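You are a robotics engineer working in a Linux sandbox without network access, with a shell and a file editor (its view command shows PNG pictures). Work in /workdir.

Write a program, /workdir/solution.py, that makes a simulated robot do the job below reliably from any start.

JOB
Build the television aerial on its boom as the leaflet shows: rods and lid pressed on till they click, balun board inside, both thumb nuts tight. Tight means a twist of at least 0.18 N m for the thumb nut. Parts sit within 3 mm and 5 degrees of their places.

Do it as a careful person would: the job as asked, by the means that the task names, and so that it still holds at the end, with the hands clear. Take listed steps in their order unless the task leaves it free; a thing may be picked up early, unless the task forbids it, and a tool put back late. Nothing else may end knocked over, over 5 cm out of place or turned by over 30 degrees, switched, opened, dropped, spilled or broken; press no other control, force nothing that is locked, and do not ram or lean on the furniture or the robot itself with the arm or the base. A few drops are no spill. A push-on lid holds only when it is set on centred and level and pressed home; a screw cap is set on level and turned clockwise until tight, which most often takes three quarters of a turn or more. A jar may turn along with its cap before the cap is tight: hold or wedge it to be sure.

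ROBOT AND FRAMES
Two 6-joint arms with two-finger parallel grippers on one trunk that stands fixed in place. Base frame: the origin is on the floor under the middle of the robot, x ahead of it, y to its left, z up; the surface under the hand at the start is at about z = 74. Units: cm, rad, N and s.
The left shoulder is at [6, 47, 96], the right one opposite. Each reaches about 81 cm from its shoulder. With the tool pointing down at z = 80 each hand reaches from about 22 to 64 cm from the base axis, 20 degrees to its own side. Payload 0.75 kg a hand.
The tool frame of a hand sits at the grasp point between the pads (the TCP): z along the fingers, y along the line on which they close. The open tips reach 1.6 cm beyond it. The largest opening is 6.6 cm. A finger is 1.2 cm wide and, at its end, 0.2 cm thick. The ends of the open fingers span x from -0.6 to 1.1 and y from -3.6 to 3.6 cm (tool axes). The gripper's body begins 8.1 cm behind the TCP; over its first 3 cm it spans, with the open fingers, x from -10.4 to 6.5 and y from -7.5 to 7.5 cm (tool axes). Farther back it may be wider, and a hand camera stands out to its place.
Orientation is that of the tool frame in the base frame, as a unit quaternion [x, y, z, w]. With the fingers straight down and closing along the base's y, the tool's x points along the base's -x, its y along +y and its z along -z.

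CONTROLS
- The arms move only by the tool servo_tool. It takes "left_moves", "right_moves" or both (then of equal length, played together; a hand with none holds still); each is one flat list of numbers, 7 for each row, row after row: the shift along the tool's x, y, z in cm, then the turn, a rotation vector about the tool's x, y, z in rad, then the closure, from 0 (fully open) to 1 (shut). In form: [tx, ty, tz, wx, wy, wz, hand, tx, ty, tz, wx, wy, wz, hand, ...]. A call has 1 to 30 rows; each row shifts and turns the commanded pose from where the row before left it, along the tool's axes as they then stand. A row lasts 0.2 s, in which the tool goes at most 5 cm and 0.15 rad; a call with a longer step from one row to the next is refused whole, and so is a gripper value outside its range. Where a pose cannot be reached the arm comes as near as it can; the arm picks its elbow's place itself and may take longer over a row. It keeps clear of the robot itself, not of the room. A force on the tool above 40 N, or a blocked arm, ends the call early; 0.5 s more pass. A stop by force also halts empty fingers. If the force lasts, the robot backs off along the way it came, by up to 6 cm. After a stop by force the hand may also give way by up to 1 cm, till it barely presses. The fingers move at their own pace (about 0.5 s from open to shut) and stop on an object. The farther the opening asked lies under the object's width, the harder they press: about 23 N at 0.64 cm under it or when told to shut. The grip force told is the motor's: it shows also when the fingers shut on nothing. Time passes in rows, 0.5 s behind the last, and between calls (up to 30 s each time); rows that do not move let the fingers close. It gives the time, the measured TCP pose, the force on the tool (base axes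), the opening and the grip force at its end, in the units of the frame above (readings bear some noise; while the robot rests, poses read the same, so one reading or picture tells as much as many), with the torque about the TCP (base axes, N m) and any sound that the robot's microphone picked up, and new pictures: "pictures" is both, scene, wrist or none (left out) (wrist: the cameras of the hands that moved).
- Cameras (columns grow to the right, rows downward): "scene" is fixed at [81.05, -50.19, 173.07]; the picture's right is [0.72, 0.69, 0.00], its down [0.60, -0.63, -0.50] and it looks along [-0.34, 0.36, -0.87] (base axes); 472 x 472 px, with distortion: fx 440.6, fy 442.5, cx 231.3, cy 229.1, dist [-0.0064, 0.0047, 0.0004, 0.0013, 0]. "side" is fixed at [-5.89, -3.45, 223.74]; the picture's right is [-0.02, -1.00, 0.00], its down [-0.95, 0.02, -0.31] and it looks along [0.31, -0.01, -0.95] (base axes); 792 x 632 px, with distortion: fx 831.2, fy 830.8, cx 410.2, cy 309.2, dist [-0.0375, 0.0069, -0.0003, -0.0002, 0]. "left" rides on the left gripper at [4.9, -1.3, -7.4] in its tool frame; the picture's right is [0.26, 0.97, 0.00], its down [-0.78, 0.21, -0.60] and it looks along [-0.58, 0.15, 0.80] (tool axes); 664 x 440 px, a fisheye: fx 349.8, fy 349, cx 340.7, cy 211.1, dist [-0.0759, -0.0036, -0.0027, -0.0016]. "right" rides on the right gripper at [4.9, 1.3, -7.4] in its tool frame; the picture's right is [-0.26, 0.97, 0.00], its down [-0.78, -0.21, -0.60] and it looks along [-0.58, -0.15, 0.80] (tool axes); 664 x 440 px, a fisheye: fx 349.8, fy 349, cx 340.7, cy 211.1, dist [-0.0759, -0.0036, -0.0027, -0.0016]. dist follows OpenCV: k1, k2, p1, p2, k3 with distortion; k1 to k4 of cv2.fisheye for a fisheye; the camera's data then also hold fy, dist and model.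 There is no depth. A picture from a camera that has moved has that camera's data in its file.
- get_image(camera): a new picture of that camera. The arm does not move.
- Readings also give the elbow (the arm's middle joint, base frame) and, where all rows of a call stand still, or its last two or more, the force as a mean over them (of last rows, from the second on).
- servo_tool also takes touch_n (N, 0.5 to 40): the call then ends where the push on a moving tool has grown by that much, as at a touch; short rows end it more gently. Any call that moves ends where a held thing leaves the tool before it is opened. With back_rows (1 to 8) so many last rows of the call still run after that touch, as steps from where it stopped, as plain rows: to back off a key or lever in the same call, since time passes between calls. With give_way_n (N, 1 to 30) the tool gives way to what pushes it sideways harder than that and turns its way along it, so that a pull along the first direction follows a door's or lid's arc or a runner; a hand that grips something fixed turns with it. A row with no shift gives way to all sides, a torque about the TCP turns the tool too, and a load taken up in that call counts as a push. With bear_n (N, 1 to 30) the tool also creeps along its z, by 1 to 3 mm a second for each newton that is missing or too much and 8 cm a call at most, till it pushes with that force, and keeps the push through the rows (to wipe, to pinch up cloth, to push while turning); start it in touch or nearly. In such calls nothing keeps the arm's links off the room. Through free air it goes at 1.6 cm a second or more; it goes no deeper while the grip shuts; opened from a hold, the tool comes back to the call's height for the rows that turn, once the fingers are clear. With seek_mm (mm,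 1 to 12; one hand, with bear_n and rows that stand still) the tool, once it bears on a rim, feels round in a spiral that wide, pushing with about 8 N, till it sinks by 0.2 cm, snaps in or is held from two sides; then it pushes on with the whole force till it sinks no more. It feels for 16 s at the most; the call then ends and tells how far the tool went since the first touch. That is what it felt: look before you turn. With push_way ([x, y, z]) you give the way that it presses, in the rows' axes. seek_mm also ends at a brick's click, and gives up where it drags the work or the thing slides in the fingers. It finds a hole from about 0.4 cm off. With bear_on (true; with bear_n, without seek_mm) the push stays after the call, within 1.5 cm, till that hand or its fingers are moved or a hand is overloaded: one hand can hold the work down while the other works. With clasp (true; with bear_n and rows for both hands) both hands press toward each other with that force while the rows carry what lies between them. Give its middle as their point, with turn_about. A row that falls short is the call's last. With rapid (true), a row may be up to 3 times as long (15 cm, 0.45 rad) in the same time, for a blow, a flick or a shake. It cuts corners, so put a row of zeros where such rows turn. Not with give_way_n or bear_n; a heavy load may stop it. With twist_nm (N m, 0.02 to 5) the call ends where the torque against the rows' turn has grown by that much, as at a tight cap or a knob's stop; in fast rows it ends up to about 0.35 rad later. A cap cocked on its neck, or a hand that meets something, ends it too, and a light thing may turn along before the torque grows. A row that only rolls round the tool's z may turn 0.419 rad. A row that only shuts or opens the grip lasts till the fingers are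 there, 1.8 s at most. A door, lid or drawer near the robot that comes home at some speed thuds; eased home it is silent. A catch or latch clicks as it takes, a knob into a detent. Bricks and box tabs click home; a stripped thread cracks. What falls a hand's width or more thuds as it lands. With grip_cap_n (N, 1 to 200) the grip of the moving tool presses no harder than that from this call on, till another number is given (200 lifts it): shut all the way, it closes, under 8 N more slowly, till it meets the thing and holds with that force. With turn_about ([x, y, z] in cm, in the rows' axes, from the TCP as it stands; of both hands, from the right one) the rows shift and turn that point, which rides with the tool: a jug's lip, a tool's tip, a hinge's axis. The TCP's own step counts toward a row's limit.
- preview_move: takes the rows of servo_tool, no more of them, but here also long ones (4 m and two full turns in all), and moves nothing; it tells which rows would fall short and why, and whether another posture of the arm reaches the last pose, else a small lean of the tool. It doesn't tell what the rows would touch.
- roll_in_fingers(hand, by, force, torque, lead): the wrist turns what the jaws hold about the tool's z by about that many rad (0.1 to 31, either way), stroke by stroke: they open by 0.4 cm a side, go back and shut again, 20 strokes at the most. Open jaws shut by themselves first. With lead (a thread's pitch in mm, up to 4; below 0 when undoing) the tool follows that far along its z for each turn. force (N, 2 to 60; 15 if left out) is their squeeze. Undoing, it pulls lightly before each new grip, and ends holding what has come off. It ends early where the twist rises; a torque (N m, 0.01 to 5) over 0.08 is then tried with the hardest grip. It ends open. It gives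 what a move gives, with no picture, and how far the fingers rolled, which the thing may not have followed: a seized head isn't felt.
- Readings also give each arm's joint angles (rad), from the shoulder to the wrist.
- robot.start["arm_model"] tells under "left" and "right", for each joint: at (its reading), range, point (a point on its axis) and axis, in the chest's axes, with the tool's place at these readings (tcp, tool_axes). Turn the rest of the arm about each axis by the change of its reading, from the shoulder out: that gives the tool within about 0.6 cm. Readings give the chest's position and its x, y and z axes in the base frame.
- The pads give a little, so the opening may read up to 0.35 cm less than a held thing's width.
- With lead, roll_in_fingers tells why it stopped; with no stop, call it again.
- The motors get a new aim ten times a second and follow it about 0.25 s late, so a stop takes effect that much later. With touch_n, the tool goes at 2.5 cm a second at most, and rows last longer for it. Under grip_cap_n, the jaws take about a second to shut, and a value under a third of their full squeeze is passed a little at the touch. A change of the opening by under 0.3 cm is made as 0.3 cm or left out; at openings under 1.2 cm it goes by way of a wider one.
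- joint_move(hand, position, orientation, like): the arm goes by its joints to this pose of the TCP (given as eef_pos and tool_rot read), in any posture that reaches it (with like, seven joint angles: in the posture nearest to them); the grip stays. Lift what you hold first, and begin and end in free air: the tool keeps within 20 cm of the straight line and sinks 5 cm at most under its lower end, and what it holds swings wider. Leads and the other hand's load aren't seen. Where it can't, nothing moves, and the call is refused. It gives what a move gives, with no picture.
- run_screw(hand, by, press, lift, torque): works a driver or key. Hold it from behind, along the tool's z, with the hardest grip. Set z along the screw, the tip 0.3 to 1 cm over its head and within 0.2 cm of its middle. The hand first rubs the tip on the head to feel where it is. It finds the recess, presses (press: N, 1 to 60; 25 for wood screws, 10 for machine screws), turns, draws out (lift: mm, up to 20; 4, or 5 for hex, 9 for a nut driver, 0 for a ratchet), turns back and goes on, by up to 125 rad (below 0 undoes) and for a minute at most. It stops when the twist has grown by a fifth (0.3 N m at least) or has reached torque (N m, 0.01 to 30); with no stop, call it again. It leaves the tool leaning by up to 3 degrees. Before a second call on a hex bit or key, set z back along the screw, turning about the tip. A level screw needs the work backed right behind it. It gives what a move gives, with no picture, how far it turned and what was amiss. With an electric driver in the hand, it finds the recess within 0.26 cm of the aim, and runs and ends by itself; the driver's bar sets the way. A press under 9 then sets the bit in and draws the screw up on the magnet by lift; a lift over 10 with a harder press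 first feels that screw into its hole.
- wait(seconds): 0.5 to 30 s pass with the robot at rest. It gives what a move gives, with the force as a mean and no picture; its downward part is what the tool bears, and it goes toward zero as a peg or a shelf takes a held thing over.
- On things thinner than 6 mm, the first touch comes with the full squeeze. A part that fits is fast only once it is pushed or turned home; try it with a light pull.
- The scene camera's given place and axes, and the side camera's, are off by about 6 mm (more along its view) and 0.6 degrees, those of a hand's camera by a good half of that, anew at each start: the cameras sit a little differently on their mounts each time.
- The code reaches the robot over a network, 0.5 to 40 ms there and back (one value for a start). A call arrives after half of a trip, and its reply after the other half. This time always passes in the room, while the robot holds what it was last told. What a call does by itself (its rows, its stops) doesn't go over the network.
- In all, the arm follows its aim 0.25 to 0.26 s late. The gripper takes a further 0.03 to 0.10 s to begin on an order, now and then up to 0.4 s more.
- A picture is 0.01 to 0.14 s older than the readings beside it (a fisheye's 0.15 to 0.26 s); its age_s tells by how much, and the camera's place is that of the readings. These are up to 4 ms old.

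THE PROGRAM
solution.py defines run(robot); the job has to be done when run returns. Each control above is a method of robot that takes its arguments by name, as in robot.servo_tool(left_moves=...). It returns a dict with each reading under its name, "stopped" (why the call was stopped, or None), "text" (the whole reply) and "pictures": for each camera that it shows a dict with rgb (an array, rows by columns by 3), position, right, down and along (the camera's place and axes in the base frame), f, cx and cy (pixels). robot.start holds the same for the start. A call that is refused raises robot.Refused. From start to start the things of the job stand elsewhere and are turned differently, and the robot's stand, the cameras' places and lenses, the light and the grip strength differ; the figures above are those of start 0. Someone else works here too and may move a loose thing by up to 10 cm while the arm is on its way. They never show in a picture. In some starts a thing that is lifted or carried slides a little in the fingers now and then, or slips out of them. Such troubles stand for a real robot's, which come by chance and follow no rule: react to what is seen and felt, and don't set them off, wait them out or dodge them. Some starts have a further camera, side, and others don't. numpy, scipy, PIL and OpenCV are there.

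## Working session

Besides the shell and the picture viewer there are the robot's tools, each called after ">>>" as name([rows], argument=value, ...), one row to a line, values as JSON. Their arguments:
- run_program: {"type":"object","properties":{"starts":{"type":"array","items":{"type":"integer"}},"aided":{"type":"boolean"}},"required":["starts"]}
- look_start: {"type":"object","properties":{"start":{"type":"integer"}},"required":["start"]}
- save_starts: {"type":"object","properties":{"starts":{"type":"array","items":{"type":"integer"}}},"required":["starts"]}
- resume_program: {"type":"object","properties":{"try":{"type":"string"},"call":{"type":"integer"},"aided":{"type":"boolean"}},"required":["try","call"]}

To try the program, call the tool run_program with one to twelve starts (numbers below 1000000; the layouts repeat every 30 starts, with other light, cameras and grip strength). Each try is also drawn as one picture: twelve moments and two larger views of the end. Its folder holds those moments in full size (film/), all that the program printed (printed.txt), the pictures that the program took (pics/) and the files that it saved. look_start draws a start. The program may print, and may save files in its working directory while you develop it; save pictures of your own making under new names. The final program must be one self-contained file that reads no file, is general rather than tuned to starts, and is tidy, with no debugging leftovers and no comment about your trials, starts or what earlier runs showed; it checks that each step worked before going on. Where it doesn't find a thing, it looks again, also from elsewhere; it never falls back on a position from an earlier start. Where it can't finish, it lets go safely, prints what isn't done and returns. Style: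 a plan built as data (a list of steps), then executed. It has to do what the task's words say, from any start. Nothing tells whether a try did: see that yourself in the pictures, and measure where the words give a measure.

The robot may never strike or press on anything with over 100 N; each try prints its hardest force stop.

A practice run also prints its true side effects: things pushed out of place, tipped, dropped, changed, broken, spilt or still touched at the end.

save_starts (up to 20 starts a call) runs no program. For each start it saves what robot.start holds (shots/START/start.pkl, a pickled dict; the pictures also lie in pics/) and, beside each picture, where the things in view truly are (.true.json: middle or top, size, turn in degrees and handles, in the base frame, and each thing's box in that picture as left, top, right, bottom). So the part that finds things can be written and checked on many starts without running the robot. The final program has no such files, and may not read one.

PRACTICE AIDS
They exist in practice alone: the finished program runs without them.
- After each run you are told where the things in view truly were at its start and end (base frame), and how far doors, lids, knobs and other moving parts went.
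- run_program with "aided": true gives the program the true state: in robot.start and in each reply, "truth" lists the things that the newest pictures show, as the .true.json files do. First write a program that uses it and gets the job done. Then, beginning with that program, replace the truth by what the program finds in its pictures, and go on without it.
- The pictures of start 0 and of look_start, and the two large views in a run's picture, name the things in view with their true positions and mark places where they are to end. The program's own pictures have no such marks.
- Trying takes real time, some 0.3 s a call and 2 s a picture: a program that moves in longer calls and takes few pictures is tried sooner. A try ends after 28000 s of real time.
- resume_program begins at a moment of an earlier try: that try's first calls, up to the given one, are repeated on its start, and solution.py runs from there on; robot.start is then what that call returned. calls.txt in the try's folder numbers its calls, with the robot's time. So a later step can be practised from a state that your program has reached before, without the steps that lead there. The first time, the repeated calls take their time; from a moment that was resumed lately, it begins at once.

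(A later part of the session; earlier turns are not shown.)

```bash
cd /workdir && cat src/a_geom.py src/b_shape.py src/c_things.py
```

```text
import functools
import itertools
from collections import Counter, namedtuple

import cv2
import numpy as np
from scipy.sparse import csr_matrix
from scipy.sparse.csgraph import dijkstra
from scipy.spatial import ConvexHull
from scipy.spatial.transform import Rotation

# ------------------------------------------------------------------ geometry
# Units are cm, rad and N. A pose is a 4 x 4 matrix; most helpers also take stacks of them.

X, Y, Z = np.eye(3)
DEG = np.pi / 180


def unit(v):
    v = np.asarray(v, float)
    return v / np.maximum(np.linalg.norm(v, axis=-1, keepdims=True), 1e-12)


def norm(v):
    return np.linalg.norm(v, axis=-1)


def ramp(x, a, b):
    """Goes from 0 at a to 1 at b."""
    return np.clip((x - a) / (b - a), 0, 1)


def rot(w):
    w = np.asarray(w, float)
    return Rotation.from_rotvec(w.reshape(-1, 3)).as_matrix().reshape(w.shape + (3,))


def rotvec(R):
    return Rotation.from_matrix(R.reshape(-1, 3, 3)).as_rotvec().reshape(R.shape[:-1])


def pose(p=(0, 0, 0), R=np.eye(3)):
    T = np.zeros(np.broadcast_shapes(np.shape(p)[:-1], np.shape(R)[:-2]) + (4, 4))
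    T[..., :3, 3], T[..., :3, :3], T[..., 3, 3] = p, R, 1
    return T


def turn(axis, angle):
    return pose(R=rot(np.multiply.outer(angle, axis)))


def frame(p, y, z):
    """The pose at p with this z axis, and its y axis as near to y as can be."""
    z = unit(z)
    x = unit(np.cross(y, z))
    return pose(p, np.column_stack([x, np.cross(z, x), z]))


def inv(T):
    back = np.swapaxes(T[..., :3, :3], -1, -2)
    return pose(-(back @ T[..., :3, 3:])[..., 0], back)


def carry(T, points):
    """The points, given in the frame T, in the frame that T is given in."""
    points = np.asarray(points, float)
    moved = np.atleast_2d(points) @ np.swapaxes(T[..., :3, :3], -1, -2) + T[..., None, :3, 3]
    return moved[..., 0, :] if points.ndim == 1 else moved


def shifted(T, d):
    return pose(T[..., :3, 3] + d, T[..., :3, :3])


def raised(T, height):
    return shifted(T, np.multiply.outer(height, Z))


def exp6(d):
    return pose(d[..., :3], rot(d[..., 3:]))


def log6(T):
    return np.concatenate([T[..., :3, 3], rotvec(T[..., :3, :3])], axis=-1)


def gap(A, B):
    """Distance and angle between two poses."""
    d = log6(inv(A) @ B)
    return norm(d[..., :3]), norm(d[..., 3:])


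def blend(A, B, t):
    return A @ exp6(np.multiply.outer(t, log6(inv(A) @ B)))


def angle(a, b):
    return np.arccos(np.clip((unit(a) * unit(b)).sum(-1), -1, 1))


def adjoint(T):
    """Takes a small motion in T's frame to the frame that T is given in."""
    A = np.zeros((6, 6))
    A[:3, :3] = A[3:, 3:] = T[:3, :3]
    A[:3, 3:] = np.cross(T[:3, 3], T[:3, :3].T).T
    return A


def spread(cm, degrees):
    """A pose's covariance, from its doubt along and about its own axes."""
    return np.diag(np.r_[np.ones(3) * cm, np.ones(3) * degrees * DEG] ** 2)

# -------------------------------------------------------------------- shapes

COLOURS = ['blue', 'unblue', 'orange', 'red', 'yellow', 'green', 'metal', 'black', 'grey', 'hole', 'tin']
Piece = namedtuple('Piece', 'corners colour step hole')


def solid(corners, colour, step=0.25, hole=False):
    return Piece(np.array(corners, float), colour, step, hole)


def box(x, y, z, colour, step=0.25):
    """Each side is a pair of limits, or a length centred on zero."""
    sides = [s if np.ndim(s) else (-s / 2, s / 2) for s in (x, y, z)]
    return solid(list(itertools.product(*sides)), colour, step)


def cylinder(a, b, radius, colour, step=0.4, sides=16, hole=False):
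    axis = unit(np.subtract(b, a))
    T = frame(a, X if abs(axis[0]) < 0.9 else Y, axis)
    t = np.arange(sides) * 2 * np.pi / sides
    ring = radius * (np.outer(np.cos(t), T[:3, 0]) + np.outer(np.sin(t), T[:3, 1]))
    return solid(np.vstack([ring + a, ring + b]), colour, step, hole)


def bore(centre, radius, out=Z):
    """The mouth of a round hole, drawn as a dark disc on its face."""
    return cylinder(np.add(centre, -0.05 * out), np.add(centre, 0.01 * out), radius, 'hole', hole=True)


class Solid:
    """A union of convex pieces."""

    def __init__(self, pieces):
        self.pieces, self.hulls = pieces, [ConvexHull(piece.corners) for piece in pieces]
        planes = [h.equations[np.unique(h.equations.round(3) + 0.0, axis=0, return_index=True)[1]] for h in self.hulls]
        self.planes, self.first = np.vstack(planes), np.cumsum([0] + [len(p) for p in planes[:-1]])
        self.corners = np.vstack([p.corners for p in pieces])
        self.low, self.high = self.corners.min(0), self.corners.max(0)
        self.centre = (self.low + self.high) / 2
        self.radius = norm(self.corners - self.centre).max()

    def cloud(self):
        """The corners, and points along the edges between them."""
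        ends = np.vstack([p.corners[np.roll(h.simplices, k, 1)[:, :2]] for p, h in zip(self.pieces, self.hulls) for k in range(3)])
        points = np.vstack([self.corners, np.linspace(ends[:, 0], ends[:, 1], 9).reshape(-1, 3)])
        return points[np.unique((points / 1.2).round(), axis=0, return_index=True)[1]]

    def depths(self, points):
        """How far each point lies outside each piece (negative inside)."""
        return np.maximum.reduceat(points @ self.planes[:, :3].T + self.planes[:, 3], self.first, axis=1)

    def clearance(self, points, most=1.5):
        near = points[(np.abs(points - self.centre) < self.high - self.centre + most).all(1)]
        return self.depths(near).min(initial=most)

    def hides(self, eye, points, grow=0.0):
        """Which of the lines from the eye to the points pass through the solid."""
        start = self.planes[:, :3] @ eye + self.planes[:, 3] - grow
        slope = (points - eye) @ self.planes[:, :3].T
        slope[np.abs(slope) < 1e-9] = 1e-9
        t = -start / slope
        enter = np.maximum.reduceat(np.where(slope < 0, t, 0.0), self.first, axis=1)
        leave = np.minimum.reduceat(np.where(slope > 0, t, 1.0), self.first, axis=1)
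        return (np.maximum(enter, 0) < np.minimum(leave, 1)).any(1)


class Shape(Solid):
    """A solid with coloured points sampled on its edges and faces."""

    def __init__(self, pieces):
        super().__init__(pieces)
        edges, faces = [], []
        for k, (hull, piece) in enumerate(zip(self.hulls, pieces)):
            edges += self.edge_samples(hull, piece, k)
            faces += self.face_samples(hull, piece, k)
        self.colours = np.array([COLOURS.index(p.colour) for p in pieces])
        edges, faces = np.array(edges), np.array(faces)
        p, n1, n2, own = edges[:, :3], edges[:, 6:9], edges[:, 9:12], edges[:, 12].astype(int)
        disc = np.array([piece.hole for piece in pieces])[own]
        seam = (self.depths(p + 0.04 * n1 - 0.02 * n2).min(1) < 0) | (self.depths(p + 0.04 * n2 - 0.02 * n1).min(1) < 0)
        edges = edges[np.where(disc, self.depths(p).min(1) > -0.01, ~seam)]
        faces = faces[self.depths(faces[:, :3] + 0.03 * faces[:, 3:6]).min(1) > 0]
        self.edge, self.tangent, self.side1, self.side2 = np.split(edges[:, :12], 4, axis=1)
        self.edge_colour = self.colours[edges[:, 12].astype(int)]
        self.spacing = edges[:, 13]
        self.sharp = (self.side1 * self.side2).sum(1) < 0.5
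        self.face, self.normal = faces[:, :3], faces[:, 3:6]
        self.face_colour, self.area = self.colours[faces[:, 6].astype(int)], faces[:, 7]
        self.middle = self.area @ self.face / self.area.sum()
        points = np.vstack([self.corners, self.edge, self.face])
        self.cloud = points[np.unique((points / 0.4).round(), axis=0, return_index=True)[1]]

    @staticmethod
    def edge_samples(hull, piece, k):
        rows = []
        for f, (corners, neighbours) in enumerate(zip(hull.simplices, hull.neighbors)):
            for i, g in enumerate(neighbours):
                n1, n2 = hull.equations[[f, g], :3]
                if g > f and n1 @ n2 < 0.9999:
                    a, b = piece.corners[np.delete(corners, i)]
                    n = max(1, round(norm(b - a) / piece.step))
                    rows += [np.r_[a + (b - a) * (j + 0.5) / n, unit(b - a), n1, n2, k, norm(b - a) / n]
                             for j in range(n)]
        return rows

    @staticmethod
    def face_samples(hull, piece, k):
        a, b, c = piece.corners[hull.simplices].transpose(1, 0, 2)
        area = np.cumsum(np.linalg.norm(np.cross(b - a, c - a), axis=1) / 2)
        i = np.arange(max(2, int(area[-1] / (1.5 * piece.step) ** 2))) + 0.5
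        t = np.searchsorted(area, i / len(i) * area[-1])
        u, v = np.sqrt(i * 0.7549 % 1)[:, None], (i * 0.5698 % 1)[:, None]
        p = a[t] + u * (b[t] - a[t]) + u * v * (c[t] - b[t])
        return list(np.column_stack([p, hull.equations[t, :3], np.tile([k, area[-1] / len(t)], (len(t), 1))]))

    def outline(self, eye):
        """The edge points in sight from the eye, and which of them lie on a piece's rim."""
        look = eye - self.edge
        f1, f2 = (look * self.side1).sum(1) > 0, (look * self.side2).sum(1) > 0
        index = np.flatnonzero((f1 != f2) | (f1 & f2 & self.sharp))
        index = index[~self.hides(eye, self.edge[index] + 0.03 * unit(look[index]), -0.004)]
        return index, (f1 != f2)[index]



# -------------------------------------------------------------------- things
# Each part is drawn as it stands on the boom: x along the boom, z up, its lowest point at z = 0.

BOARD_TOP, BOARD_SIZE, BOARD_THICK = 74.8, np.array([90.0, 34.0]), 0.8
BOOM_TOP = 8.7
HOLES = -25.55 + 4.6 * np.arange(8)
STUDS = (17.0, 25.7)
OPENING = 6.6
LEAFLET_WIDTH, LEAFLET_SLOPE = 42.3, np.array([0, 15.0, 26.0])


def sides(a, b):
    """The limits from a to b, and their mirror image."""
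    return [(a, b), (-b, -a)]


def board_shape():
    return Shape([box(*BOARD_SIZE, (-BOARD_THICK, 0), 'blue', 1.5)])


def border_shape():
    """Bands on either side of the board's edge, by which it is first found in a picture."""
    (x, y), z = BOARD_SIZE / 2, (-0.1, 0)
    return Shape([strip for a, b, colour in ((-2.5, 0, 'blue'), (0, 2.5, 'unblue')) for strip in
                  [box(2 * x, s, z, colour, 1.2) for s in sides(y + a, y + b)]
                  + [box(s, 2 * y - 5, z, colour, 1.2) for s in sides(x + a, x + b)]])


def boom_shape():
    tube = (BOOM_TOP - 1.5, BOOM_TOP)
    return Shape([box(54.55, 1.5, tube, 'metal', 0.6), box((-20, 17), 8, (0, 0.95), 'grey', 0.9)]
                 + [box(x, 1.5, tube, 'black', 0.4) for x in sides(27.275, 27.6)]
                 + [box((x - 1, x + 1), 1.45, (0.95, tube[0]), 'black', 0.6) for x in (-13.9, 9.9)]
                 + [bore((x, 0, BOOM_TOP), 0.26) for x in HOLES]
                 + [cylinder((x, 0, BOOM_TOP), (x, 0, 10.5), 0.25, 'metal', 0.25) for x in STUDS])


def leaflet_shape():
    """The leaflet with its prop and a little room around them; the origin is the middle of its lower edge."""
    side = [-0.6 * Y, LEAFLET_SLOPE + [0, -0.3, 0.6], LEAFLET_SLOPE + Y, (LEAFLET_SLOPE[1] + 2) * Y]
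    return Shape([solid([p + s * (LEAFLET_WIDTH / 2 + 0.8) * X for p in side for s in (-1, 1)], 'grey', 1.0)])


def rod_shape(length, colour):
    leg = (1.3, 0), (1.3, 1.4), (0.8, 1.4), (0.8, 0.2), (1.0, 0)
    return Shape([box(1.8, 2.57, (1.4, 3.1), colour), cylinder((0, -length / 2, 2.3), (0, length / 2, 2.3), 0.4, 'metal'),
                  cylinder(0.9 * Z, 1.4 * Z, 0.22, colour, sides=8)]
                 + [solid([(x, s * y, z) for x in (-0.9, 0.9) for y, z in leg], colour) for s in (-1, 1)])


def nut_shape():
    return Shape([cylinder((0, 0, 1.68), (0, 0, 3.4), 1.28, 'red', 0.3, 24),
                  cylinder((0, 0, 0), (0, 0, 1.68), 0.9, 'red', 0.3, 20), bore((0, 0, 0), 0.28, -Z)])


def balun_shape():
    return Shape([box(3.5, 4.3, (0, 0.18), 'green'), box(2.0, 2.6, (0.18, 2.2), 'tin')])


def lid_shape():
    return Shape([box(5.0, 5.8, (0, 2.6), 'yellow')])


def dipole_shape():
    floor, ledge, top = 1.7, 2.12, 2.8
    pieces = [box(5.0, 5.8, (1.3, floor), 'grey'), box((2.5, 5.7), 2.6, (1.3, 1.8), 'grey'), bore((4.5, 0, 1.8), 0.33)]
    pieces += [box((-2.5, 5.7), y, (0, 1.3), 'grey') for y in sides(0.8, 1.3)]
    for (x, y), z in (((2.5, 2.9), (floor, ledge)), ((2.165, 2.565), (ledge, top))):
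        pieces += [box(s, 2 * y, z, 'grey') for s in sides(1.87, x)] + [box(3.74, s, z, 'grey') for s in sides(2.285, y)]
    for s in (-1, 1):
        bend = [(1.43 * np.cos(t), s * (9.6 + 1.43 * np.sin(t)), 1.7) for t in np.linspace(0, np.pi, 6)]
        loop = [(1.43, s * 2.9, 1.7)] + bend + [(-1.43, s * 2.9, 1.7)]
        pieces += [cylinder(a, b, 0.28, 'metal', 0.5, 12) for a, b in zip(loop, loop[1:])]
    return Shape(pieces)


def reflector_shape():
    return Shape([box(1.7, 2.5, (5.3, 10.9), 'black', 0.3), box((0.85, 5.3), 2.5, (5.3, 5.92), 'black', 0.3),
                  bore((4.3, 0, 5.92), 0.33)]
                 + [box(3.0, y, (0, 5.3), 'black', 0.3) for y in sides(0.85, 1.25)]
                 + [cylinder((0, s * 1.25, z), (0, s * 12, z), 0.4, 'metal', 0.6)
                    for s in (-1, 1) for z in (0.95, 3.0, 7.0, 9.7)])


def finger_blades(width):
    tip = [(x, y, 1.6) for x in (-0.14, 0.86) for y in (0.015, 0.17)]
    root = [(x, y, -4.0) for x, y in ((-2.05, 0.52), (1.92, 0.6), (1.98, 2.58), (-2.05, 2.0))]
    return [solid((np.array(tip + root) + width / 2 * Y) * [1, s, 1], 'grey', 0.3) for s in (-1, 1)]


def finger_roots(width):
    side = (-2.1, -3.8), (1.95, -3.75), (2.5, -4.3), (2.85, -5.0), (2.85, -5.8), (2.2, -6.6), (2.0, -8.2), (-2.9, -8.2), (-2.9, -6)
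    corners = np.array([(x, y + width / 2, z) for x, z in side for y in (0.55, 2.95)])
    return [solid(corners * [1, s, 1], 'grey', 1.0) for s in (-1, 1)]


@functools.cache
def hand_solid(width):
    """The fingers, the rail, the bracket on one side of it, the camera on the other, and the wrist."""
    bracket = (-9.8, -9.3), (-12.1, -12.5), (-8.1, -14.7), (-3.5, -14), (-3.5, -9.3)
    camera = (6.5, 1.3, -8.1), (5.6, 2.6, -7.1), (2, 2.6, -7.1), (2, 2.8, -10.8), (6.5, 2.8, -10.8)
    return Solid(finger_blades(width) + finger_roots(width)
                 + [box((-2.7, 2.4), 15.2, (-10.6, -7.8), 'grey'), cylinder(-9 * Z, -23 * Z, 4.4, 'grey', sides=8),
                    solid([(x, y, z) for x, z in bracket for y in (-2.5, 2.5)], 'grey'),
                    solid([(x, s * y, z) for x, y, z in camera for s in (-1, 1)], 'grey')])


# A pinch: the point between the fingers, their closing line, the width there, how far the tips reach past the point,
# a penalty, the most lean at which the part may be fitted from this hold (None: only carried), and the tips' middle.
# A grasp: the tool's pose in the part's frame; where the fingers come askew, they turn the part by skew as they shut.
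FINGERTIP, MAKESHIFT = np.array([0.36, 0, 1.6]), 3
Pinch = namedtuple('Pinch', 'point line width past penalty lean tip', defaults=[None, FINGERTIP])
Grasp = namedtuple('Grasp', 'T width opening penalty lean skew', defaults=[0])


class Kind:
    """A sort of part: its shape, how often it looks the same in a turn, the heights over its seat at which it may catch
    on the way down, how it can lie and how it can be held."""

    def __init__(self, name, shape, folds, gates, downs, pinches):
        self.name, self.shape, self.folds, self.gates, self.pinches = name, shape, folds, gates, pinches
        self.rests = [self.resting(unit(down)) for down in downs]

    def resting(self, down):
        T = turn(unit(np.cross(down, -Z) + 1e-9 * Y), angle(down, -Z))
        x, y, _ = carry(T, self.shape.middle)
        return shifted(T, [-x, -y, -carry(T, self.shape.corners)[:, 2].min()])

    def attitudes(self, rest, step):
        """The rest at all headings that look different, so many degrees apart."""
        return turn(Z, np.arange(0, 360 / (self.folds if abs(rest[2, 2]) > 0.99 else 1), step) * DEG) @ rest

    def twin(self, T, like):
        """Of the poses in which the part looks as at T, the one that is turned least from like."""
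        twins = T @ turn(Z, np.arange(0, 360, 1 if self.folds > 2 else 360 / self.folds) * DEG)
        return twins[gap(like, twins)[1].argmin()]

    def cores(self):
        """For each rest, points just under the faces that show from above, as many of each colour, and their colours."""
        shape, cores = self.shape, []
        for T in self.rests:
            up = T[2, :3]
            shown = shape.area * np.maximum(shape.normal @ up + 0.4, 0) * (shape.face_colour != COLOURS.index('hole'))
            shown *= ~shape.hides(shape.centre + 200 * up, shape.face + 0.1 * shape.normal)
            area = np.cumsum(shown / (np.bincount(shape.face_colour, shown)[shape.face_colour] + 0.5))
            i = np.searchsorted(area, (np.arange(60) + 0.5) / 60 * area[-1])
            cores.append((shape.face[i] - 0.1 * shape.normal[i], shape.face_colour[i]))
        return cores

    def grasps(self):
        """The tool's poses in the part's frame, from all round each pinch, that leave the rest of the part free."""
        found = {}
        for point, line, width, past, penalty, lean, tip in self.pinches:
            opening = min(OPENING, round(width + (1.4 if width > 1 else 0.9), 1))
            base = frame(point, line, Z if abs(line[1]) > 0.9 else Y)
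            for T in base @ turn(Y, np.arange(0, 360, 10) * DEG):
                for T in T @ turn(Z, [0, np.pi]) @ pose(past * Z - tip):
                    points = carry(inv(T), self.shape.cloud)
                    proud = points[np.abs(points[:, 1]) > width / 2 + 0.05]
                    if min(hand_solid(opening).clearance(points), hand_solid(width).clearance(proud)) > 0.19:
                        for twin in turn(Z, np.arange(self.folds) * 2 * np.pi / self.folds) @ T:
                            found.setdefault(tuple(twin.round(3).ravel()), Grasp(twin, width, opening, penalty, lean))
        return list(found.values())


def rod_kind(name, length, colour):
    return Kind(name, rod_shape(length, colour), 2, [1.3, 0.68], [-Z, X, Z],
                [Pinch((0, 0, 2.35), X, 1.8, 0.5, 0, 42), Pinch((0, 0, 1.1), Y, 2.6, 0.35, 0),
                 Pinch((0, 0, 1.1), Y, 2.6, 0.15, 1), Pinch((0.55, 0, 0.9), Y, 2.6, 0.3, 1)]
                + [Pinch((0, y, 2.3), rot(roll * DEG * Y) @ X, 0.8, past, y + abs(np.sin(2 * roll * DEG)) + 8 * (0.45 - past))
                   for y in (3.0, 4.5, length / 2 - 1.1) for roll in range(0, 180, 15) for past in (0.45, 0.28)])


SHORT_ROD, LONG_ROD = rod_kind('short rod', 12.5, 'orange'), rod_kind('long rod', 14.8, 'black')
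NUT = Kind('thumb nut', nut_shape(), 12, [1.2], [-Z, X, Z],
           [Pinch((0, 0, 2.5), Y, 2.56, 0.7, 0, 1, 1.6 * Z), Pinch((0, 0, 2.5), Y, 2.56, 0.45, 0.2),
            Pinch((0, 0, 2.5), Y, 2.56, 0.25, 2.5)])
LID = Kind('lid', lid_shape(), 2, [0.6], [-Z], [Pinch((0, 0, 1.7), Y, 5.8, 0.6, 1, 22), Pinch((0, 0, 1.7), X, 5.0, 0.6, 0)])
BALUN = Kind('balun board', balun_shape(), 2, [0.95], [-Z, Z, (2.02, 0, 0.75), (0, 2.02, 0.85)],
             [Pinch((0, 0, 1.55), X, 2.0, 0.4, 0, 22), Pinch((0, 0, 1.55), Y, 2.6, 0.4, 0, 22),
              Pinch((0, 0, 0.1), X, 3.5, 0.5, 2), Pinch((0, 0, 0.1), Y, 4.3, 0.5, 2)])
DIPOLE = Kind('dipole', dipole_shape(), 1, [1.7], [-Z],
              [Pinch((4.2, 0, 1.1), Y, 2.6, 0.5, 0, 32), Pinch((0, 2.35, 1.7), X, 5.0, 0.3, 1.5),
               Pinch((0, -2.35, 1.7), X, 5.0, 0.3, 1.5)])
REFLECTOR = Kind('reflector', reflector_shape(), 1, [5.3, 1.8], [-Z, (-5.6, 0, 0.65)],
                 [Pinch((0, 0, 9.9), X, 1.7, 0.7, 0, 22), Pinch((0, 0, 8.35), Y, 2.5, 0.3, 2)])
KINDS = [REFLECTOR, DIPOLE, LID, BALUN, NUT, SHORT_ROD, LONG_ROD]
BOARD, BORDER, BOOM, LEAFLET = board_shape(), border_shape(), boom_shape(), leaflet_shape()
ROBOT_BODY = Solid([box((-40, 17.5), 160, (60, 83.3), 'grey')] + [box((-8, 20), y, (83, 89), 'grey') for y in sides(37, 57)])
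```

```bash
cd /workdir && cat src/d_view.py src/e_fit.py
```

```text
# ------------------------------------------------------------------ pictures


def sample(image, uv):
    """The image's values at these (fractional) pixels."""
    flat = np.asarray(uv, np.float32).reshape(-1, 2)
    padded = np.zeros((-(-max(len(flat), 1) // 256) * 256, 2), np.float32)
    padded[:len(flat)] = flat
    values = cv2.remap(image, padded.reshape(-1, 256, 2), None, cv2.INTER_LINEAR, borderMode=cv2.BORDER_REPLICATE)
    return values.reshape(len(padded), -1)[:len(flat)].reshape(np.shape(uv)[:-1] + image.shape[2:])


def camera_pose(picture):
    return frame(picture['position'], picture['down'], picture['along'])


def colour_maps(rgb):
    """How well each pixel suits each of the colours, from 0 to 1: for sure, and if it is washed out or tinted."""
    hsv = cv2.cvtColor(cv2.GaussianBlur(rgb, (0, 0), 0.7).astype(np.float32) / 255, cv2.COLOR_RGB2HSV)
    h, s, v = hsv.transpose(2, 0, 1)

    def hue(middle, full, none):
        return ramp(np.abs((h - middle + 180) % 360 - 180), none, full)

    blue = hue(213, 15, 30) * ramp(s, 0.13, 0.26)
    table = hue(40, 12, 22) * ramp(s, 0.06, 0.14) * ramp(s, 0.55, 0.45)
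    dull = ramp(s, 0.32, 0.2) * (1 - blue)
    white = ramp(v, 0.72, 0.85) * dull * (1 - table * ramp(v, 0.97, 0.9))
    plain = np.maximum(dull * (1 - table), white)
    golden = ramp(h - 16 * ramp(v, 0.35, 0.9) - 7 * ramp(s, 0.6, 0.3), 21, 27)
    green = hue(145, 25, 45) * ramp(s, 0.1, 0.25)
    yellow = hue(50, 25, 40) * golden * ramp(s + 0.25 * ramp(h, 50, 58) * ramp(v, 0.7, 0.85), 0.42, 0.54)
    none = 0 * h
    maps = dict(blue=(blue, none), unblue=(1 - blue, none), hole=(ramp(v, 0.8, 0.5), none),
                orange=(hue(26, 15, 20) * (1 - golden) * ramp(s + 0.2 * ramp(v, 0.9, 1), 0.38, 0.52),
                        hue(32, 16, 24) * ramp(s, 0.1, 0.18) * ramp(v, 0.7, 0.85)),
                red=(hue(0, 7, 12) * ramp(s + 0.15 * ramp(v, 0.7, 0.95), 0.35, 0.55), none),
                yellow=(yellow, np.maximum(hue(70, 26, 36) * ramp(v, 0.5, 0.65), white)),
                green=(green, none),
                metal=(plain * ramp(v, 0.1, 0.25), dull * ramp(v, 0.1, 0.25)), grey=(plain, dull),
                black=(ramp(v, 0.5, 0.3) * np.maximum(ramp(s, 0.4, 0.25), ramp(v, 0.12, 0.06)), none),
                tin=(np.maximum(np.maximum(plain, 0.7 * green), 0.5 - 0.3 * blue), dull))
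    return np.array([maps[name] for name in COLOURS], np.float16).swapaxes(0, 1)


class View:
    """A picture with its lens, its camera's pose, its usable pixels and how well each pixel suits each colour."""

    def __init__(self, picture):
        self.camera = camera_pose(picture)
        self.focal = np.array([picture['f'], picture.get('fy', picture['f'])], float)
        self.centre = np.array([picture['cx'], picture['cy']], float)
        self.dist = np.array(picture.get('dist', np.zeros(5)), float)
        self.fisheye = picture.get('model') == 'fisheye'
        self.rgb = np.asarray(picture['rgb'])
        tone = cv2.GaussianBlur(np.log(self.rgb.astype(np.float32) + 25), (0, 0), 0.6)
        self.tone = 2.0 * tone - 1.2 * tone.mean(2, keepdims=True)
        self.sure, self.washed = colour_maps(self.rgb)
        self.suits = self.sure
        self.clear = np.zeros(self.rgb.shape[:2], bool)
        self.clear[4:-4, 4:-4] = True
        if self.fisheye:
            v, u = np.indices(self.clear.shape)
            self.clear &= np.hypot(u - self.centre[0], v - self.centre[1]) < 0.92 * self.focal[0]

    def pixels(self, p):
        """Where points given in the camera's frame fall."""
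        k, r = self.dist, np.hypot(p[..., 0], p[..., 1]) + 1e-9
        if self.fisheye:
            t = np.minimum(np.arctan2(r, p[..., 2]), 1.4)
            bent = t * (1 + np.polyval(np.r_[k[::-1], 0], t * t))
        else:
            t = np.minimum(r / np.maximum(p[..., 2], 1e-3), 1.5)
            bent = t * (1 + k[0] * t ** 2 + k[1] * t ** 4)
        return p[..., :2] * (bent / r)[..., None] * self.focal + self.centre

    def pixel_jacobian(self, p):
        here = self.pixels(p)
        return np.stack([(self.pixels(p + 1e-3 * axis) - here) / 1e-3 for axis in np.eye(3)], axis=-1)

    def rays(self, uv):
        K = np.array([[self.focal[0], 0, self.centre[0]], [0, self.focal[1], self.centre[1]], [0, 0, 1]])
        undistort = cv2.fisheye.undistortPoints if self.fisheye else cv2.undistortPoints
        flat = undistort(np.asarray(uv, float).reshape(-1, 1, 2), K, self.dist)[:, 0]
        return unit(np.column_stack([flat, np.ones(len(flat))]))

    def index(self, uv):
        h, w = self.clear.shape
        return np.clip(uv[..., 1] + 0.5, 0, h - 1).astype(int), np.clip(uv[..., 0] + 0.5, 0, w - 1).astype(int)

    def usable(self, uv):
        return self.clear[self.index(uv)]

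    def silhouette(self, pieces, T, margin=0):
        """The pixels that the pieces, at T in the camera's frame, cover."""
        mask = np.zeros(self.clear.shape, np.uint8)
        for piece in pieces:
            a, b = piece.corners[np.array(np.triu_indices(len(piece.corners), 1))]
            steps = int(np.clip(norm(a - b).max() / 1.5, 1, 30)) if len(piece.corners) < 20 else 0
            p = carry(T, np.linspace(a, b, steps + 1).reshape(-1, 3) if steps else piece.corners)
            p = p[p[:, 2] > 0.25 * norm(p)]
            if len(p) > 2:
                cv2.fillConvexPoly(mask, cv2.convexHull(self.pixels(p).round().astype(np.int32)), 1)
        return cv2.dilate(mask, np.ones((2 * margin + 1,) * 2, np.uint8)) > 0

    def covered(self, things, margin=0):
        """The pixels that the things (shape, pose) cover."""
        return np.any([self.silhouette(shape.pieces, inv(self.camera) @ T, margin) for shape, T in things], axis=0)

    def contrast(self, tone, T, outline, within, step):
        """How much higher the tone is a step (pixels) inside an outline than outside it; T lies in the camera's frame."""
        uv = self.pixels(carry(T, outline))
        inward = step * unit(self.pixels(carry(T, within)) - uv)
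        return (np.clip(sample(tone, uv + inward) - sample(tone, uv - inward), -0.3, 1) * self.usable(uv)).mean(-1)

    def discount(self, board):
        """Washed-out and plain colours tell much on the blue board, but nothing where the table has them too."""
        (h, w), T = self.clear.shape, inv(board) @ self.camera
        rays = self.rays(np.stack(np.meshgrid(np.arange(0, w, 4), np.arange(0, h, 4)), -1)) @ T[:3, :3].T
        hit = T[:2, 3] - rays[:, :2] * T[2, 3] / np.minimum(rays[:, 2:], -1e-3)
        off = cv2.resize((np.abs(hit) > BOARD_SIZE / 2).any(1).reshape(-(-h // 4), -1).astype(np.uint8), (w, h)) > 0
        self.suits = np.maximum(self.sure, self.washed * np.where(off, 0.5, 0.9).astype(np.float16))
        for name, wide in (('metal', 3.2), ('black', 3.2), ('grey', 3.2), ('tin', 4.0), ('green', 5.5)):
            suits, kernel = self.suits[COLOURS.index(name)], np.ones((int(wide * self.focal[0] / T[2, 3]) | 1,) * 2, np.uint8)
            suits -= suits * off * cv2.morphologyEx(cv2.blur(suits.astype(np.float32), (5, 5)), cv2.MORPH_OPEN, kernel) / 2

    def edges_across(self, uv, normal, reach, colour, rim, most=4):
        """The likeliest edges on a short line across each point: their offsets and strengths."""
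        steps = np.arange(-reach - 3, reach + 4)
        line = uv[:, None] + steps[:, None] * normal[:, None]
        side = 1.5 * (normal[:, ::-1] * [1, -1])[:, None]
        left, middle, right = (sample(self.tone, line + s * side) for s in (-1, 0, 1))
        tone = (left + middle + right) / 3
        across = np.linalg.norm(tone[:, 2:] - tone[:, :-2], axis=2)
        slant = np.linalg.norm(left - right, axis=2)[:, 1:-1]
        a, b, c = across[:, 1:-3], across[:, 2:-2], across[:, 3:-1]
        strength = ramp(b, 0.03, 0.25) ** 0.7 * ramp(slant[:, 2:-2] / (b + 1e-6), 1.2, 0.5) * ((b > a) & (b >= c))
        offset = steps[3:-3] + np.clip(0.5 * (a - c) / np.minimum(a - 2 * b + c, -1e-6), -0.5, 0.5)
        rows, columns = self.index(line)
        suits = self.suits[colour[:, None], rows, columns]
        inside, outside = suits[:, 1:-5], suits[:, 5:-1]
        vivid = np.isin(colour, [COLOURS.index(name) for name in ('orange', 'red', 'green')])[:, None]
        strength *= (0.15 + 0.85 * inside) * np.where(rim[:, None], 1 - (0.5 + 0.25 * vivid) * outside, 0.5)
        strength *= self.clear[rows, columns][:, 3:-3]
        best = np.argsort(-strength, axis=1)[:, :most]
        return np.take_along_axis(offset, best, 1), np.take_along_axis(strength, best, 1)


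# ------------------------------------------------- fitting shapes to pictures

ROUNDING = 0.03  # how far a real, rounded edge may lie from its model


class Belief:
    """A pose that pictures may correct, unless it comes without a covariance."""

    def __init__(self, T, covariance=None):
        self.T, self.prior, self.covariance = T, T, covariance
        self.info = None if covariance is None else np.linalg.inv(covariance)


Sight = namedtuple('Sight', 'view camera shape body')


def relative(sight):
    return inv(sight.camera.T) @ sight.body.T


def colour_score(sight, most=250):
    """How many pixels that the shape would fill have its colours, less those that have not."""
    shape, view, T = sight.shape, sight.view, relative(sight)
    every = -(-len(shape.face) // most)
    p = carry(T, shape.face[::every])
    facing = np.maximum(-(p * (shape.normal[::every] @ np.swapaxes(T[..., :3, :3], -1, -2))).sum(-1), 0)
    pixels = every * shape.area[::every] * facing / norm(p) ** 3 * view.focal[0] ** 2
    rows, columns = view.index(view.pixels(p))
    gain = 2 * view.suits[shape.face_colour[::every], rows, columns].astype(np.float32) - 1
    return (pixels * gain * view.clear[rows, columns]).sum(-1)


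def search(sights, belief, scales=(1, 0.6, 0.35, 0.2), count=250, most=250, worth=30, seed=0):
    """Moves the belief, within its doubt, to where the shapes' colours suit the pictures best."""
    root, random = np.linalg.cholesky(belief.covariance), np.random.default_rng(seed)
    best = np.linalg.solve(root, log6(inv(belief.prior) @ belief.T))
    for scale in scales:
        trials = np.vstack([best, best + scale * random.normal(size=(count, 6))])
        belief.T = belief.prior @ exp6(trials @ root.T)
        score = sum(colour_score(sight, most) for sight in sights) - 0.5 * worth * (trials ** 2).sum(1)
        best = trials[score.argmax()]
    belief.T = belief.prior @ exp6(root @ best)
    return score.max()


def in_sight(sight, points, others):
    """Which points (camera frame) are in the picture and behind neither fingers nor other things."""
    clear = sight.view.usable(sight.view.pixels(points))
    for other in others:
        if other.view is sight.view and other is not sight and clear.any():
            back = inv(relative(other))
            eye, p = back[:3, 3], carry(back, points)
            along = p - eye
            t = np.clip((along @ (other.shape.centre - eye)) / (along * along).sum(1), 0, 1)
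            near = clear & (np.linalg.norm(eye + t[:, None] * along - other.shape.centre, axis=1) < other.shape.radius)
            if near.any():
                clear[near] = ~other.shape.hides(eye, p[near] - 0.15 * unit(along[near]), 0.03)
    return clear


def edge_points(sight, others):
    """The shape's visible edge points: camera frame place, pixel, outward normal in the picture."""
    shape, view, T = sight.shape, sight.view, relative(sight)
    index, rim = shape.outline(inv(T)[:3, 3])
    p = carry(T, shape.edge[index])
    keep = in_sight(sight, p, others)
    index, rim, p = index[keep], rim[keep], p[keep]
    uv, J = view.pixels(p), view.pixel_jacobian(p)
    along = np.einsum('nij,nj->ni', J, shape.tangent[index] @ T[:3, :3].T)
    out = np.einsum('nij,nj->ni', J, (shape.side1[index] + shape.side2[index]) @ T[:3, :3].T)
    normal = unit(along[:, ::-1] * [1, -1])
    normal *= np.where((normal * out).sum(1) < 0, -1, 1)[:, None]
    weight = np.clip(np.linalg.norm(along, axis=1) * shape.spacing[index] / 6, 0, 1.5)
    return index, rim, p, uv, normal, np.einsum('ni,nij->nj', normal, J), weight


def fit(sights, reaches=(8, 4, 3), covers=(), faith=0.25):
    """Moves the beliefs till the shapes' edges lie on edges of the pictures.

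    Gives each sight's share of supported edge points and their number, and leaves on each belief the
    covariance that remains."""
    free = []
    for belief in [b for s in sights for b in (s.camera, s.body)]:
        if belief.info is not None and not any(belief is b for b in free):
            free.append(belief)
    slot = {id(b): slice(6 * k, 6 * k + 6) for k, b in enumerate(free)}
    size, everything = 6 * len(free), list(sights) + list(covers)
    for reach in reaches:
        points = []
        for k, sight in enumerate(sights):
            index, rim, p, uv, normal, slope, weight = edge_points(sight, everything)
            J = np.zeros((len(p), size))
            if id(sight.camera) in slot:
                J[:, slot[id(sight.camera)]] = -np.hstack([slope, np.cross(p, slope)])
            if id(sight.body) in slot:
                local = slope @ relative(sight)[:3, :3]
                J[:, slot[id(sight.body)]] = np.hstack([local, np.cross(sight.shape.edge[index], local)])
            offset, strength = sight.view.edges_across(uv, normal, reach, sight.shape.edge_colour[index], rim)
            points.append((J, offset, strength, weight, np.full(len(p), k), ROUNDING * sight.view.focal[0] / norm(p)))
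        J, offset, strength, weight, owner, slop = map(np.concatenate, zip(*points))
        prior, pull = np.zeros((size, size)), np.zeros(size)
        for b in free:
            prior[slot[id(b)], slot[id(b)]] = b.info
            pull[slot[id(b)]] = b.info @ log6(inv(b.T) @ b.prior)
        step = np.zeros(size)
        for sigma in np.hypot(np.geomspace(0.6 * reach, max(0.65, 0.15 * reach), 8)[:, None], slop):
            share = strength * np.exp(-0.5 * ((offset - (J @ step)[:, None]) / sigma[:, None]) ** 2)
            share /= share.sum(1, keepdims=True) + 0.08
            trust = weight * faith / np.maximum(sigma, 1.0) ** 2
            H = J.T @ (J * (trust * share.sum(1))[:, None]) + prior
            step = np.linalg.solve(H, J.T @ (trust * (share * offset).sum(1)) + pull)
        for b in free:
            b.T = b.T @ exp6(step[slot[id(b)]])
    covariance = np.linalg.inv(H)
    for b in free:
        b.covariance = covariance[slot[id(b)], slot[id(b)]]
    hit = (strength * (np.abs(offset - (J @ step)[:, None]) < 1 + slop[:, None])).max(1) > 0.15
    total = np.bincount(owner, weight, len(sights))
    return np.bincount(owner, weight * hit, len(sights)) / np.maximum(total, 1e-6), total
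```

```bash
cd /workdir && cat src/f_arm.py
```

```text
# ---------------------------------------------------------------------- arms

UPPER_ARM, FOREARM, HAND_LENGTH = np.array([6.0, 0, 30]), 30.0, 19.97
JOINT_LOW = np.array([-2.0, -1.5, 0.5, -2.9, 0.25, -2.95])
JOINT_HIGH = np.array([2.0, 1.2, 2.9, 2.9, 2.12, 2.95])

# An arm's errors: its stand (shift, turn), its joints' zeros, their give under load, its camera's seat,
# and a rest at the tool that only holds near the present posture.
STAND, ZEROS, GIVE, SEAT, DRIFT = (slice(6 * k, 6 * k + 6) for k in range(5))
ERROR_SPREAD = np.r_[1.5, 1.5, 0.7, np.r_[0.5, 0.5, 1.0, 1.5, 1.5, 1.5, 4, 4, 4, 0, 0.1, 0.2, 0.6, 0.6, 0] * DEG,
                     0.2, 0.2, 0.4, np.full(3, 0.25 * DEG), np.full(3, 0.09), np.full(3, 0.18 * DEG)]
# A joint rests off its command by its sag (rad for each N m) and by friction against the way that it came (rad, and
# more for each N m); a joint that has been moved scatters about that place.
SAG, FRICTION = 1e-3 * np.array([0, 3.05, 3.0, 10, 11, 0]), 1e-3 * np.array([4.4, 0.5, 6, 1.5, 1.5, 3])
BINDING, SCATTER = 1e-3 * np.array([0, 1.7, 0, 0, 0, 0]), 1e-3 * np.array([1.3, 2, 2, 0, 0, 0])
COMPLIANCE = 1e-3 * np.array([3.5, 3.8, 3.5, 11, 11.5, 0])
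LEVERS = np.array([50.0, 50, 35, 20, 20, 10])
FULL_SPEED = 4.4


def postures_between(a, b, step):
    """From after a up to b, so that the hand goes about so many cm from one to the next."""
    return np.linspace(a, b, int(norm((b - a) * LEVERS) / step) + 2)[1:]


class Kinematics:
    """An arm's joints and poses, as it reads them and as they truly are."""

    def __init__(self, start, side):
        self.side, self.sign = side, -1 if side == 'left' else 1
        self.shoulder = np.add(start['chest position'], start['arm_model'][side]['point'][1])
        self.mount = inv(self.read_pose(start)) @ camera_pose(start['pictures'][side])
        self.error, self.doubt = np.zeros(len(ERROR_SPREAD)), np.diag(ERROR_SPREAD ** 2)

    def read_pose(self, reply):
        return pose(reply[self.side + '_eef_pos'], Rotation.from_quat(reply[self.side + '_tool_rot']).as_matrix())

    def links(self, q):
        """The frames after each joint; the last one lies at the grasp point."""
        q = np.moveaxis(q, -1, 0)
        moves = [(self.shoulder, self.sign * Z), (0 * Z, Y), (UPPER_ARM, Y), (FOREARM * Z, self.sign * Z),
                 (0 * Z, Y), (HAND_LENGTH * Z, self.sign * Z)]
        return list(itertools.accumulate((shifted(turn(axis, a), p) for (p, axis), a in zip(moves, q)), np.matmul))

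    def forward(self, q):
        return self.links(q)[-1]

    def inverse(self, T):
        """The joints for a pose, elbow up; NaN where it lies out of reach."""
        wrist = T[..., :3, 3] - HAND_LENGTH * T[..., :3, 2] - self.shoulder
        heading, out, up = np.arctan2(wrist[..., 1], wrist[..., 0]), norm(wrist[..., :2]), wrist[..., 2]
        length, crook, far = norm(UPPER_ARM), np.arctan2(UPPER_ARM[0], UPPER_ARM[2]), norm(wrist)
        cosine = (length ** 2 + far ** 2 - FOREARM ** 2) / (2 * length * far)
        upper = np.arctan2(out, up) - np.arccos(np.minimum(cosine, 1))
        fore = np.arctan2(out - length * np.sin(upper), up - length * np.cos(upper))
        M = (turn(Y, -fore) @ turn(Z, -heading) @ T)[..., :3, :3]
        q = np.stack([self.sign * heading, upper - crook, fore - upper + crook,
                      self.sign * np.arctan2(M[..., 1, 2], M[..., 0, 2]), np.arccos(np.clip(M[..., 2, 2], -1, 1)),
                      self.sign * np.arctan2(M[..., 2, 1], -M[..., 2, 0])], axis=-1)
        return np.where(cosine[..., None] > 1, np.nan, q)

    @staticmethod
    def loads(q):
        """Roughly, the torque of the arm's own weight on each joint (N m)."""
        _, upper, elbow, roll, pitch, _ = np.moveaxis(q, -1, 0)
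        out, up = np.sin(upper + elbow), np.cos(upper + elbow)
        at_elbow = 3.4 * out + 0.66 * (out * np.cos(pitch) + up * np.sin(pitch) * np.cos(roll))
        at_roll = -0.66 * out * np.sin(pitch) * np.sin(roll)
        at_pitch = 0.66 * (up * np.sin(pitch) + out * np.cos(pitch) * np.cos(roll))
        return np.stack([0 * out, at_elbow + 6.2 * np.sin(upper + 0.2), at_elbow, at_roll, at_pitch, 0 * out], axis=-1)

    def stand(self, error):
        return pose(self.shoulder) @ exp6(error[..., STAND]) @ pose(-self.shoulder)

    def tool_at(self, q, error=None):
        """Where the tool truly is when the joints read q."""
        e = self.error if error is None else error
        return self.stand(e) @ self.forward(q + e[..., ZEROS] + e[..., GIVE] * self.loads(q)) @ exp6(e[..., DRIFT])

    def camera_at(self, q, error=None):
        e = self.error if error is None else error
        return self.tool_at(q, e) @ self.mount @ exp6(e[..., SEAT])

    def joints_for(self, T):
        """The readings at which the tool truly is at T; NaN where that is beyond a joint's range."""
        true = self.inverse(inv(self.stand(self.error)) @ T @ inv(exp6(self.error[DRIFT])))
        q = true - self.error[ZEROS]
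        q = q - self.error[GIVE] * self.loads(q)
        fits = ((q > JOINT_LOW) & (q < JOINT_HIGH)).all(-1, keepdims=True)
        return np.where(fits, q, np.nan)

    def camera_slope(self, q):
        """How the camera's pose changes with each of the errors."""
        nudged = self.camera_at(q, self.error + 1e-4 * np.eye(len(self.error)))
        return log6(inv(self.camera_at(q)) @ nudged).T / 1e-4

    def learn(self, slope, expected, seen, left):
        """Kalman step: a pose with this slope and expected covariance was seen off by so much, with what is left."""
        gain = self.doubt @ slope.T @ np.linalg.inv(expected)
        self.error = self.error + gain @ seen
        self.doubt = self.doubt - gain @ (expected - left) @ gain.T

    def forget(self, travel):
        """Lets the local rest fade as the arm moves on."""
        keep = np.ones(len(self.error))
        keep[DRIFT] = np.exp(-0.1 - travel / 25)
        self.error = self.error * keep
        self.doubt = self.doubt * np.outer(keep, keep) + np.diag((1 - keep ** 2) * ERROR_SPREAD ** 2)

    @property
    def seat(self):
        """The camera's pose in the tool's frame."""
        return self.mount @ exp6(self.error[SEAT])


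class Arm(Kinematics):
    """Moves an arm whose joints trail their command by friction."""

    def __init__(self, robot, side):
        super().__init__(robot.start, side)
        self.robot, self.closure, self.bias, self.in_step, self.clicked = robot, 0.0, np.zeros(6), False, False
        self.take(robot.start)
        self.command = self.q.copy()

    def take(self, reply):
        def own(name):
            return np.array(reply[f'{self.side}_{name}'])

        self.q = 0.6 * np.delete(own('joint angles'), 2) + 0.4 * self.inverse(self.read_pose(reply))
        self.reply, self.width, self.force, self.torque = reply, own('width'), own('ft_force'), own('wrist_torque')
        self.twist = abs(self.torque @ self.read_pose(reply)[:3, 2])
        self.clicked |= any(sound in str(reply.get('heard')) for sound in ('snap', 'click'))
        return reply

    @property
    def tool(self):
        return self.tool_at(self.q)

    def trail(self, q, way):
        """How far the joints rest from their command after moving this way."""
        loads = self.loads(q)
        return SAG * loads - way * (FRICTION + BINDING * np.abs(loads)) + self.bias

    def lose_step(self):
        """Notes that the robot has moved the command on its own."""
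        self.command, self.in_step = self.q - self.trail(self.q, 0), False

    def reset_command(self, command):
        """Sets the command anew, to a posture close by; that also clears the drift that rows of steps leave in it."""
        T = self.forward(command)
        try:
            reply = self.robot.joint_move(hand=self.side, position=T[:3, 3].tolist(), like=np.insert(self.q, 2, 0).tolist(),
                                          orientation=Rotation.from_matrix(T[:3, :3]).as_quat().tolist())
        except self.robot.Refused:
            return self.play([command])
        self.command, self.in_step = command, True
        if self.take(reply)['stopped']:
            self.lose_step()
        return self.in_step

    def regain_step(self):
        """Where the command is not known, sets it to where the arm rests; the hand must be in free air."""
        if not self.in_step:
            self.reset_command(self.q - self.trail(self.q, 0))

    def servo(self, steps, **options):
        rows = np.column_stack([steps, np.full(len(steps), self.closure)])
        return self.take(self.robot.servo_tool(**{self.side + '_moves': rows.ravel().tolist()}, **options))

    def stand_still(self, rows=1, **options):
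        return self.servo(np.zeros((rows, 6)), **options)

    def set_opening(self, width, **options):
        self.closure = float(np.clip(1 - width / OPENING, 0, 1))
        return self.stand_still(**options)

    def roll(self, by, pace=0.4, **options):
        """Turns the last joint alone, about the tool's z; False where a stop came first."""
        rows = int(abs(by) / pace) + 1
        if self.servo(np.tile(np.r_[0, 0, 0, Z * by / rows], (rows, 1)), **options)['stopped']:
            self.lose_step()
            return False
        self.command = self.command + np.r_[0, 0, 0, Z * by * self.sign]
        return True

    def play(self, commands, **options):
        """Sends the command through these postures, in steps no longer than a row may be."""
        knots = np.vstack([self.command, commands])
        far, turned = gap(self.forward(knots[:-1]), self.forward(knots[1:]))
        parts = np.maximum(np.ceil(np.maximum(far / 4.85, turned / 0.143)), 1).astype(int)
        poses = self.forward(np.vstack([knots[:1]] + [np.linspace(a, b, n + 1)[1:] for a, b, n in zip(knots, knots[1:], parts)]))
        steps = log6(inv(poses[:-1]) @ poses[1:])
        for first in range(0, len(steps), 30):
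            reply = self.servo(steps[first:first + 30], **options)
            if reply['stopped'] or 'out of reach' in reply['text']:
                self.lose_step()
                return False
        self.command = knots[-1]
        return True

    def follow(self, postures, speed=FULL_SPEED, slack=0.03, **options):
        """Goes through the postures, easing in and out, with the command ahead of each joint by its friction.

        The speed, in cm a row, is a number or a function of the postures. The waist is left at ease, so that it does not
        creep, where it would move the hand by less than the slack."""
        knots = np.vstack([self.q, postures])
        fine = np.vstack([knots[:1]] + [postures_between(a, b, 2.5) for a, b in zip(knots, knots[1:])])
        far, turned = gap(self.forward(fine[:-1]), self.forward(fine[1:]))
        if callable(speed):
            gone = np.cumsum(far + 10 * turned)
            speed = (speed(fine[1:]) + 0.5 * np.abs(gone - gone[:, None])).min(1)
        along = np.r_[0, np.cumsum(np.maximum(far / speed, turned / np.minimum(speed / 15, 0.13)) + 1e-9)]
        rows = np.arange(int(np.ceil(along[-1] + (2 if along[-1] > 1 else 0))))
        pace = np.minimum(np.minimum((rows + 1) / 2, (rows[::-1] + 0.5) / 2), 1)
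        path = np.column_stack([np.interp(np.cumsum(pace) / pace.sum() * along[-1], along, joint) for joint in fine.T])
        driven, way, commands = np.ptp(knots, axis=0) * LEVERS > np.r_[slack, np.full(5, 0.03)], np.zeros(6), []
        for a, b in zip(np.vstack([self.q, path]), path):
            way = np.where(driven & (np.abs(b - a) > 1e-6), np.sign(b - a), way)
            commands.append(np.where(way, b - self.trail(b, way), np.r_[self.q[0], self.command[1:]]))
        travel = norm(np.ptp(knots, axis=0) * LEVERS)
        self.forget(travel)
        self.bias = self.bias * np.exp(-travel / 30)
        return self.play(commands, **options)

    def line(self, T, speed=1.2, **options):
        """Takes the tool straight to T."""
        steps = max(1, int(gap(self.tool, T)[0] / 1.5))
        postures = self.joints_for(blend(self.tool, T, np.arange(1, steps + 1) / steps))
        return not np.isnan(postures).any() and self.follow(postures, speed, **options)

    def press(self, T, force, point, rows=2):
        """Leans on the work with this force, straight down at a point of the tool, which is at T."""
        goal = self.joints_for(T)
        heights = carry(self.forward(goal + 1e-4 * np.eye(7, 6)), point)[:, 2]
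        levers = (heights[:6] - heights[6]) / 1e-4 / 100
        sinking = self.joints_for(raised(T, -0.1)) - goal
        way = np.sign(sinking) * (np.abs(sinking) * LEVERS > 0.03)
        command = goal - self.trail(goal, way) - COMPLIANCE * levers * force
        return not np.isnan(command).any() and self.play(np.vstack([np.linspace(self.command, command, rows + 1)[1:], command, command]))

    def settle(self, T, within=0.12, tries=3, point=FINGERTIP, upright=1.0):
        """Nudges as few of the heavy joints as will do, till a point of the tool rests where it would with the tool at T.

        An error in height counts by the weight upright."""
        def miss(q):
            tool = self.tool_at(q)
            return np.concatenate([(carry(tool, point) - carry(T, point)) * [1, 1, upright],
                                   9 * rotvec(tool[..., :3, :3] @ T[:3, :3].T)], axis=-1)

        for _ in range(tries):
            off, options = miss(self.q), []
            if norm(off) < within:
                break
            for heavy in itertools.product([0, 1], repeat=3):
                slope = (miss(self.q + 1e-4 * np.diag(heavy + (1, 1, 1))) - off).T / 1e-4
                nudge = -np.linalg.solve(slope.T @ slope + np.eye(6), slope.T @ off)
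                options.append((np.sum((off + slope @ nudge) ** 2) + np.sum((slope * SCATTER) ** 2), nudge))
            nudge = min(options, key=lambda option: option[0])[1]
            goal, way = self.q + nudge, np.sign(nudge) * (np.abs(nudge) > 5e-4)
            if not self.reset_command(goal - self.trail(goal, way)):
                return False
            self.bias = self.bias + 0.25 * np.clip(self.q - goal, -0.008, 0.008)
        return norm(miss(self.q)) < 4 * within
```

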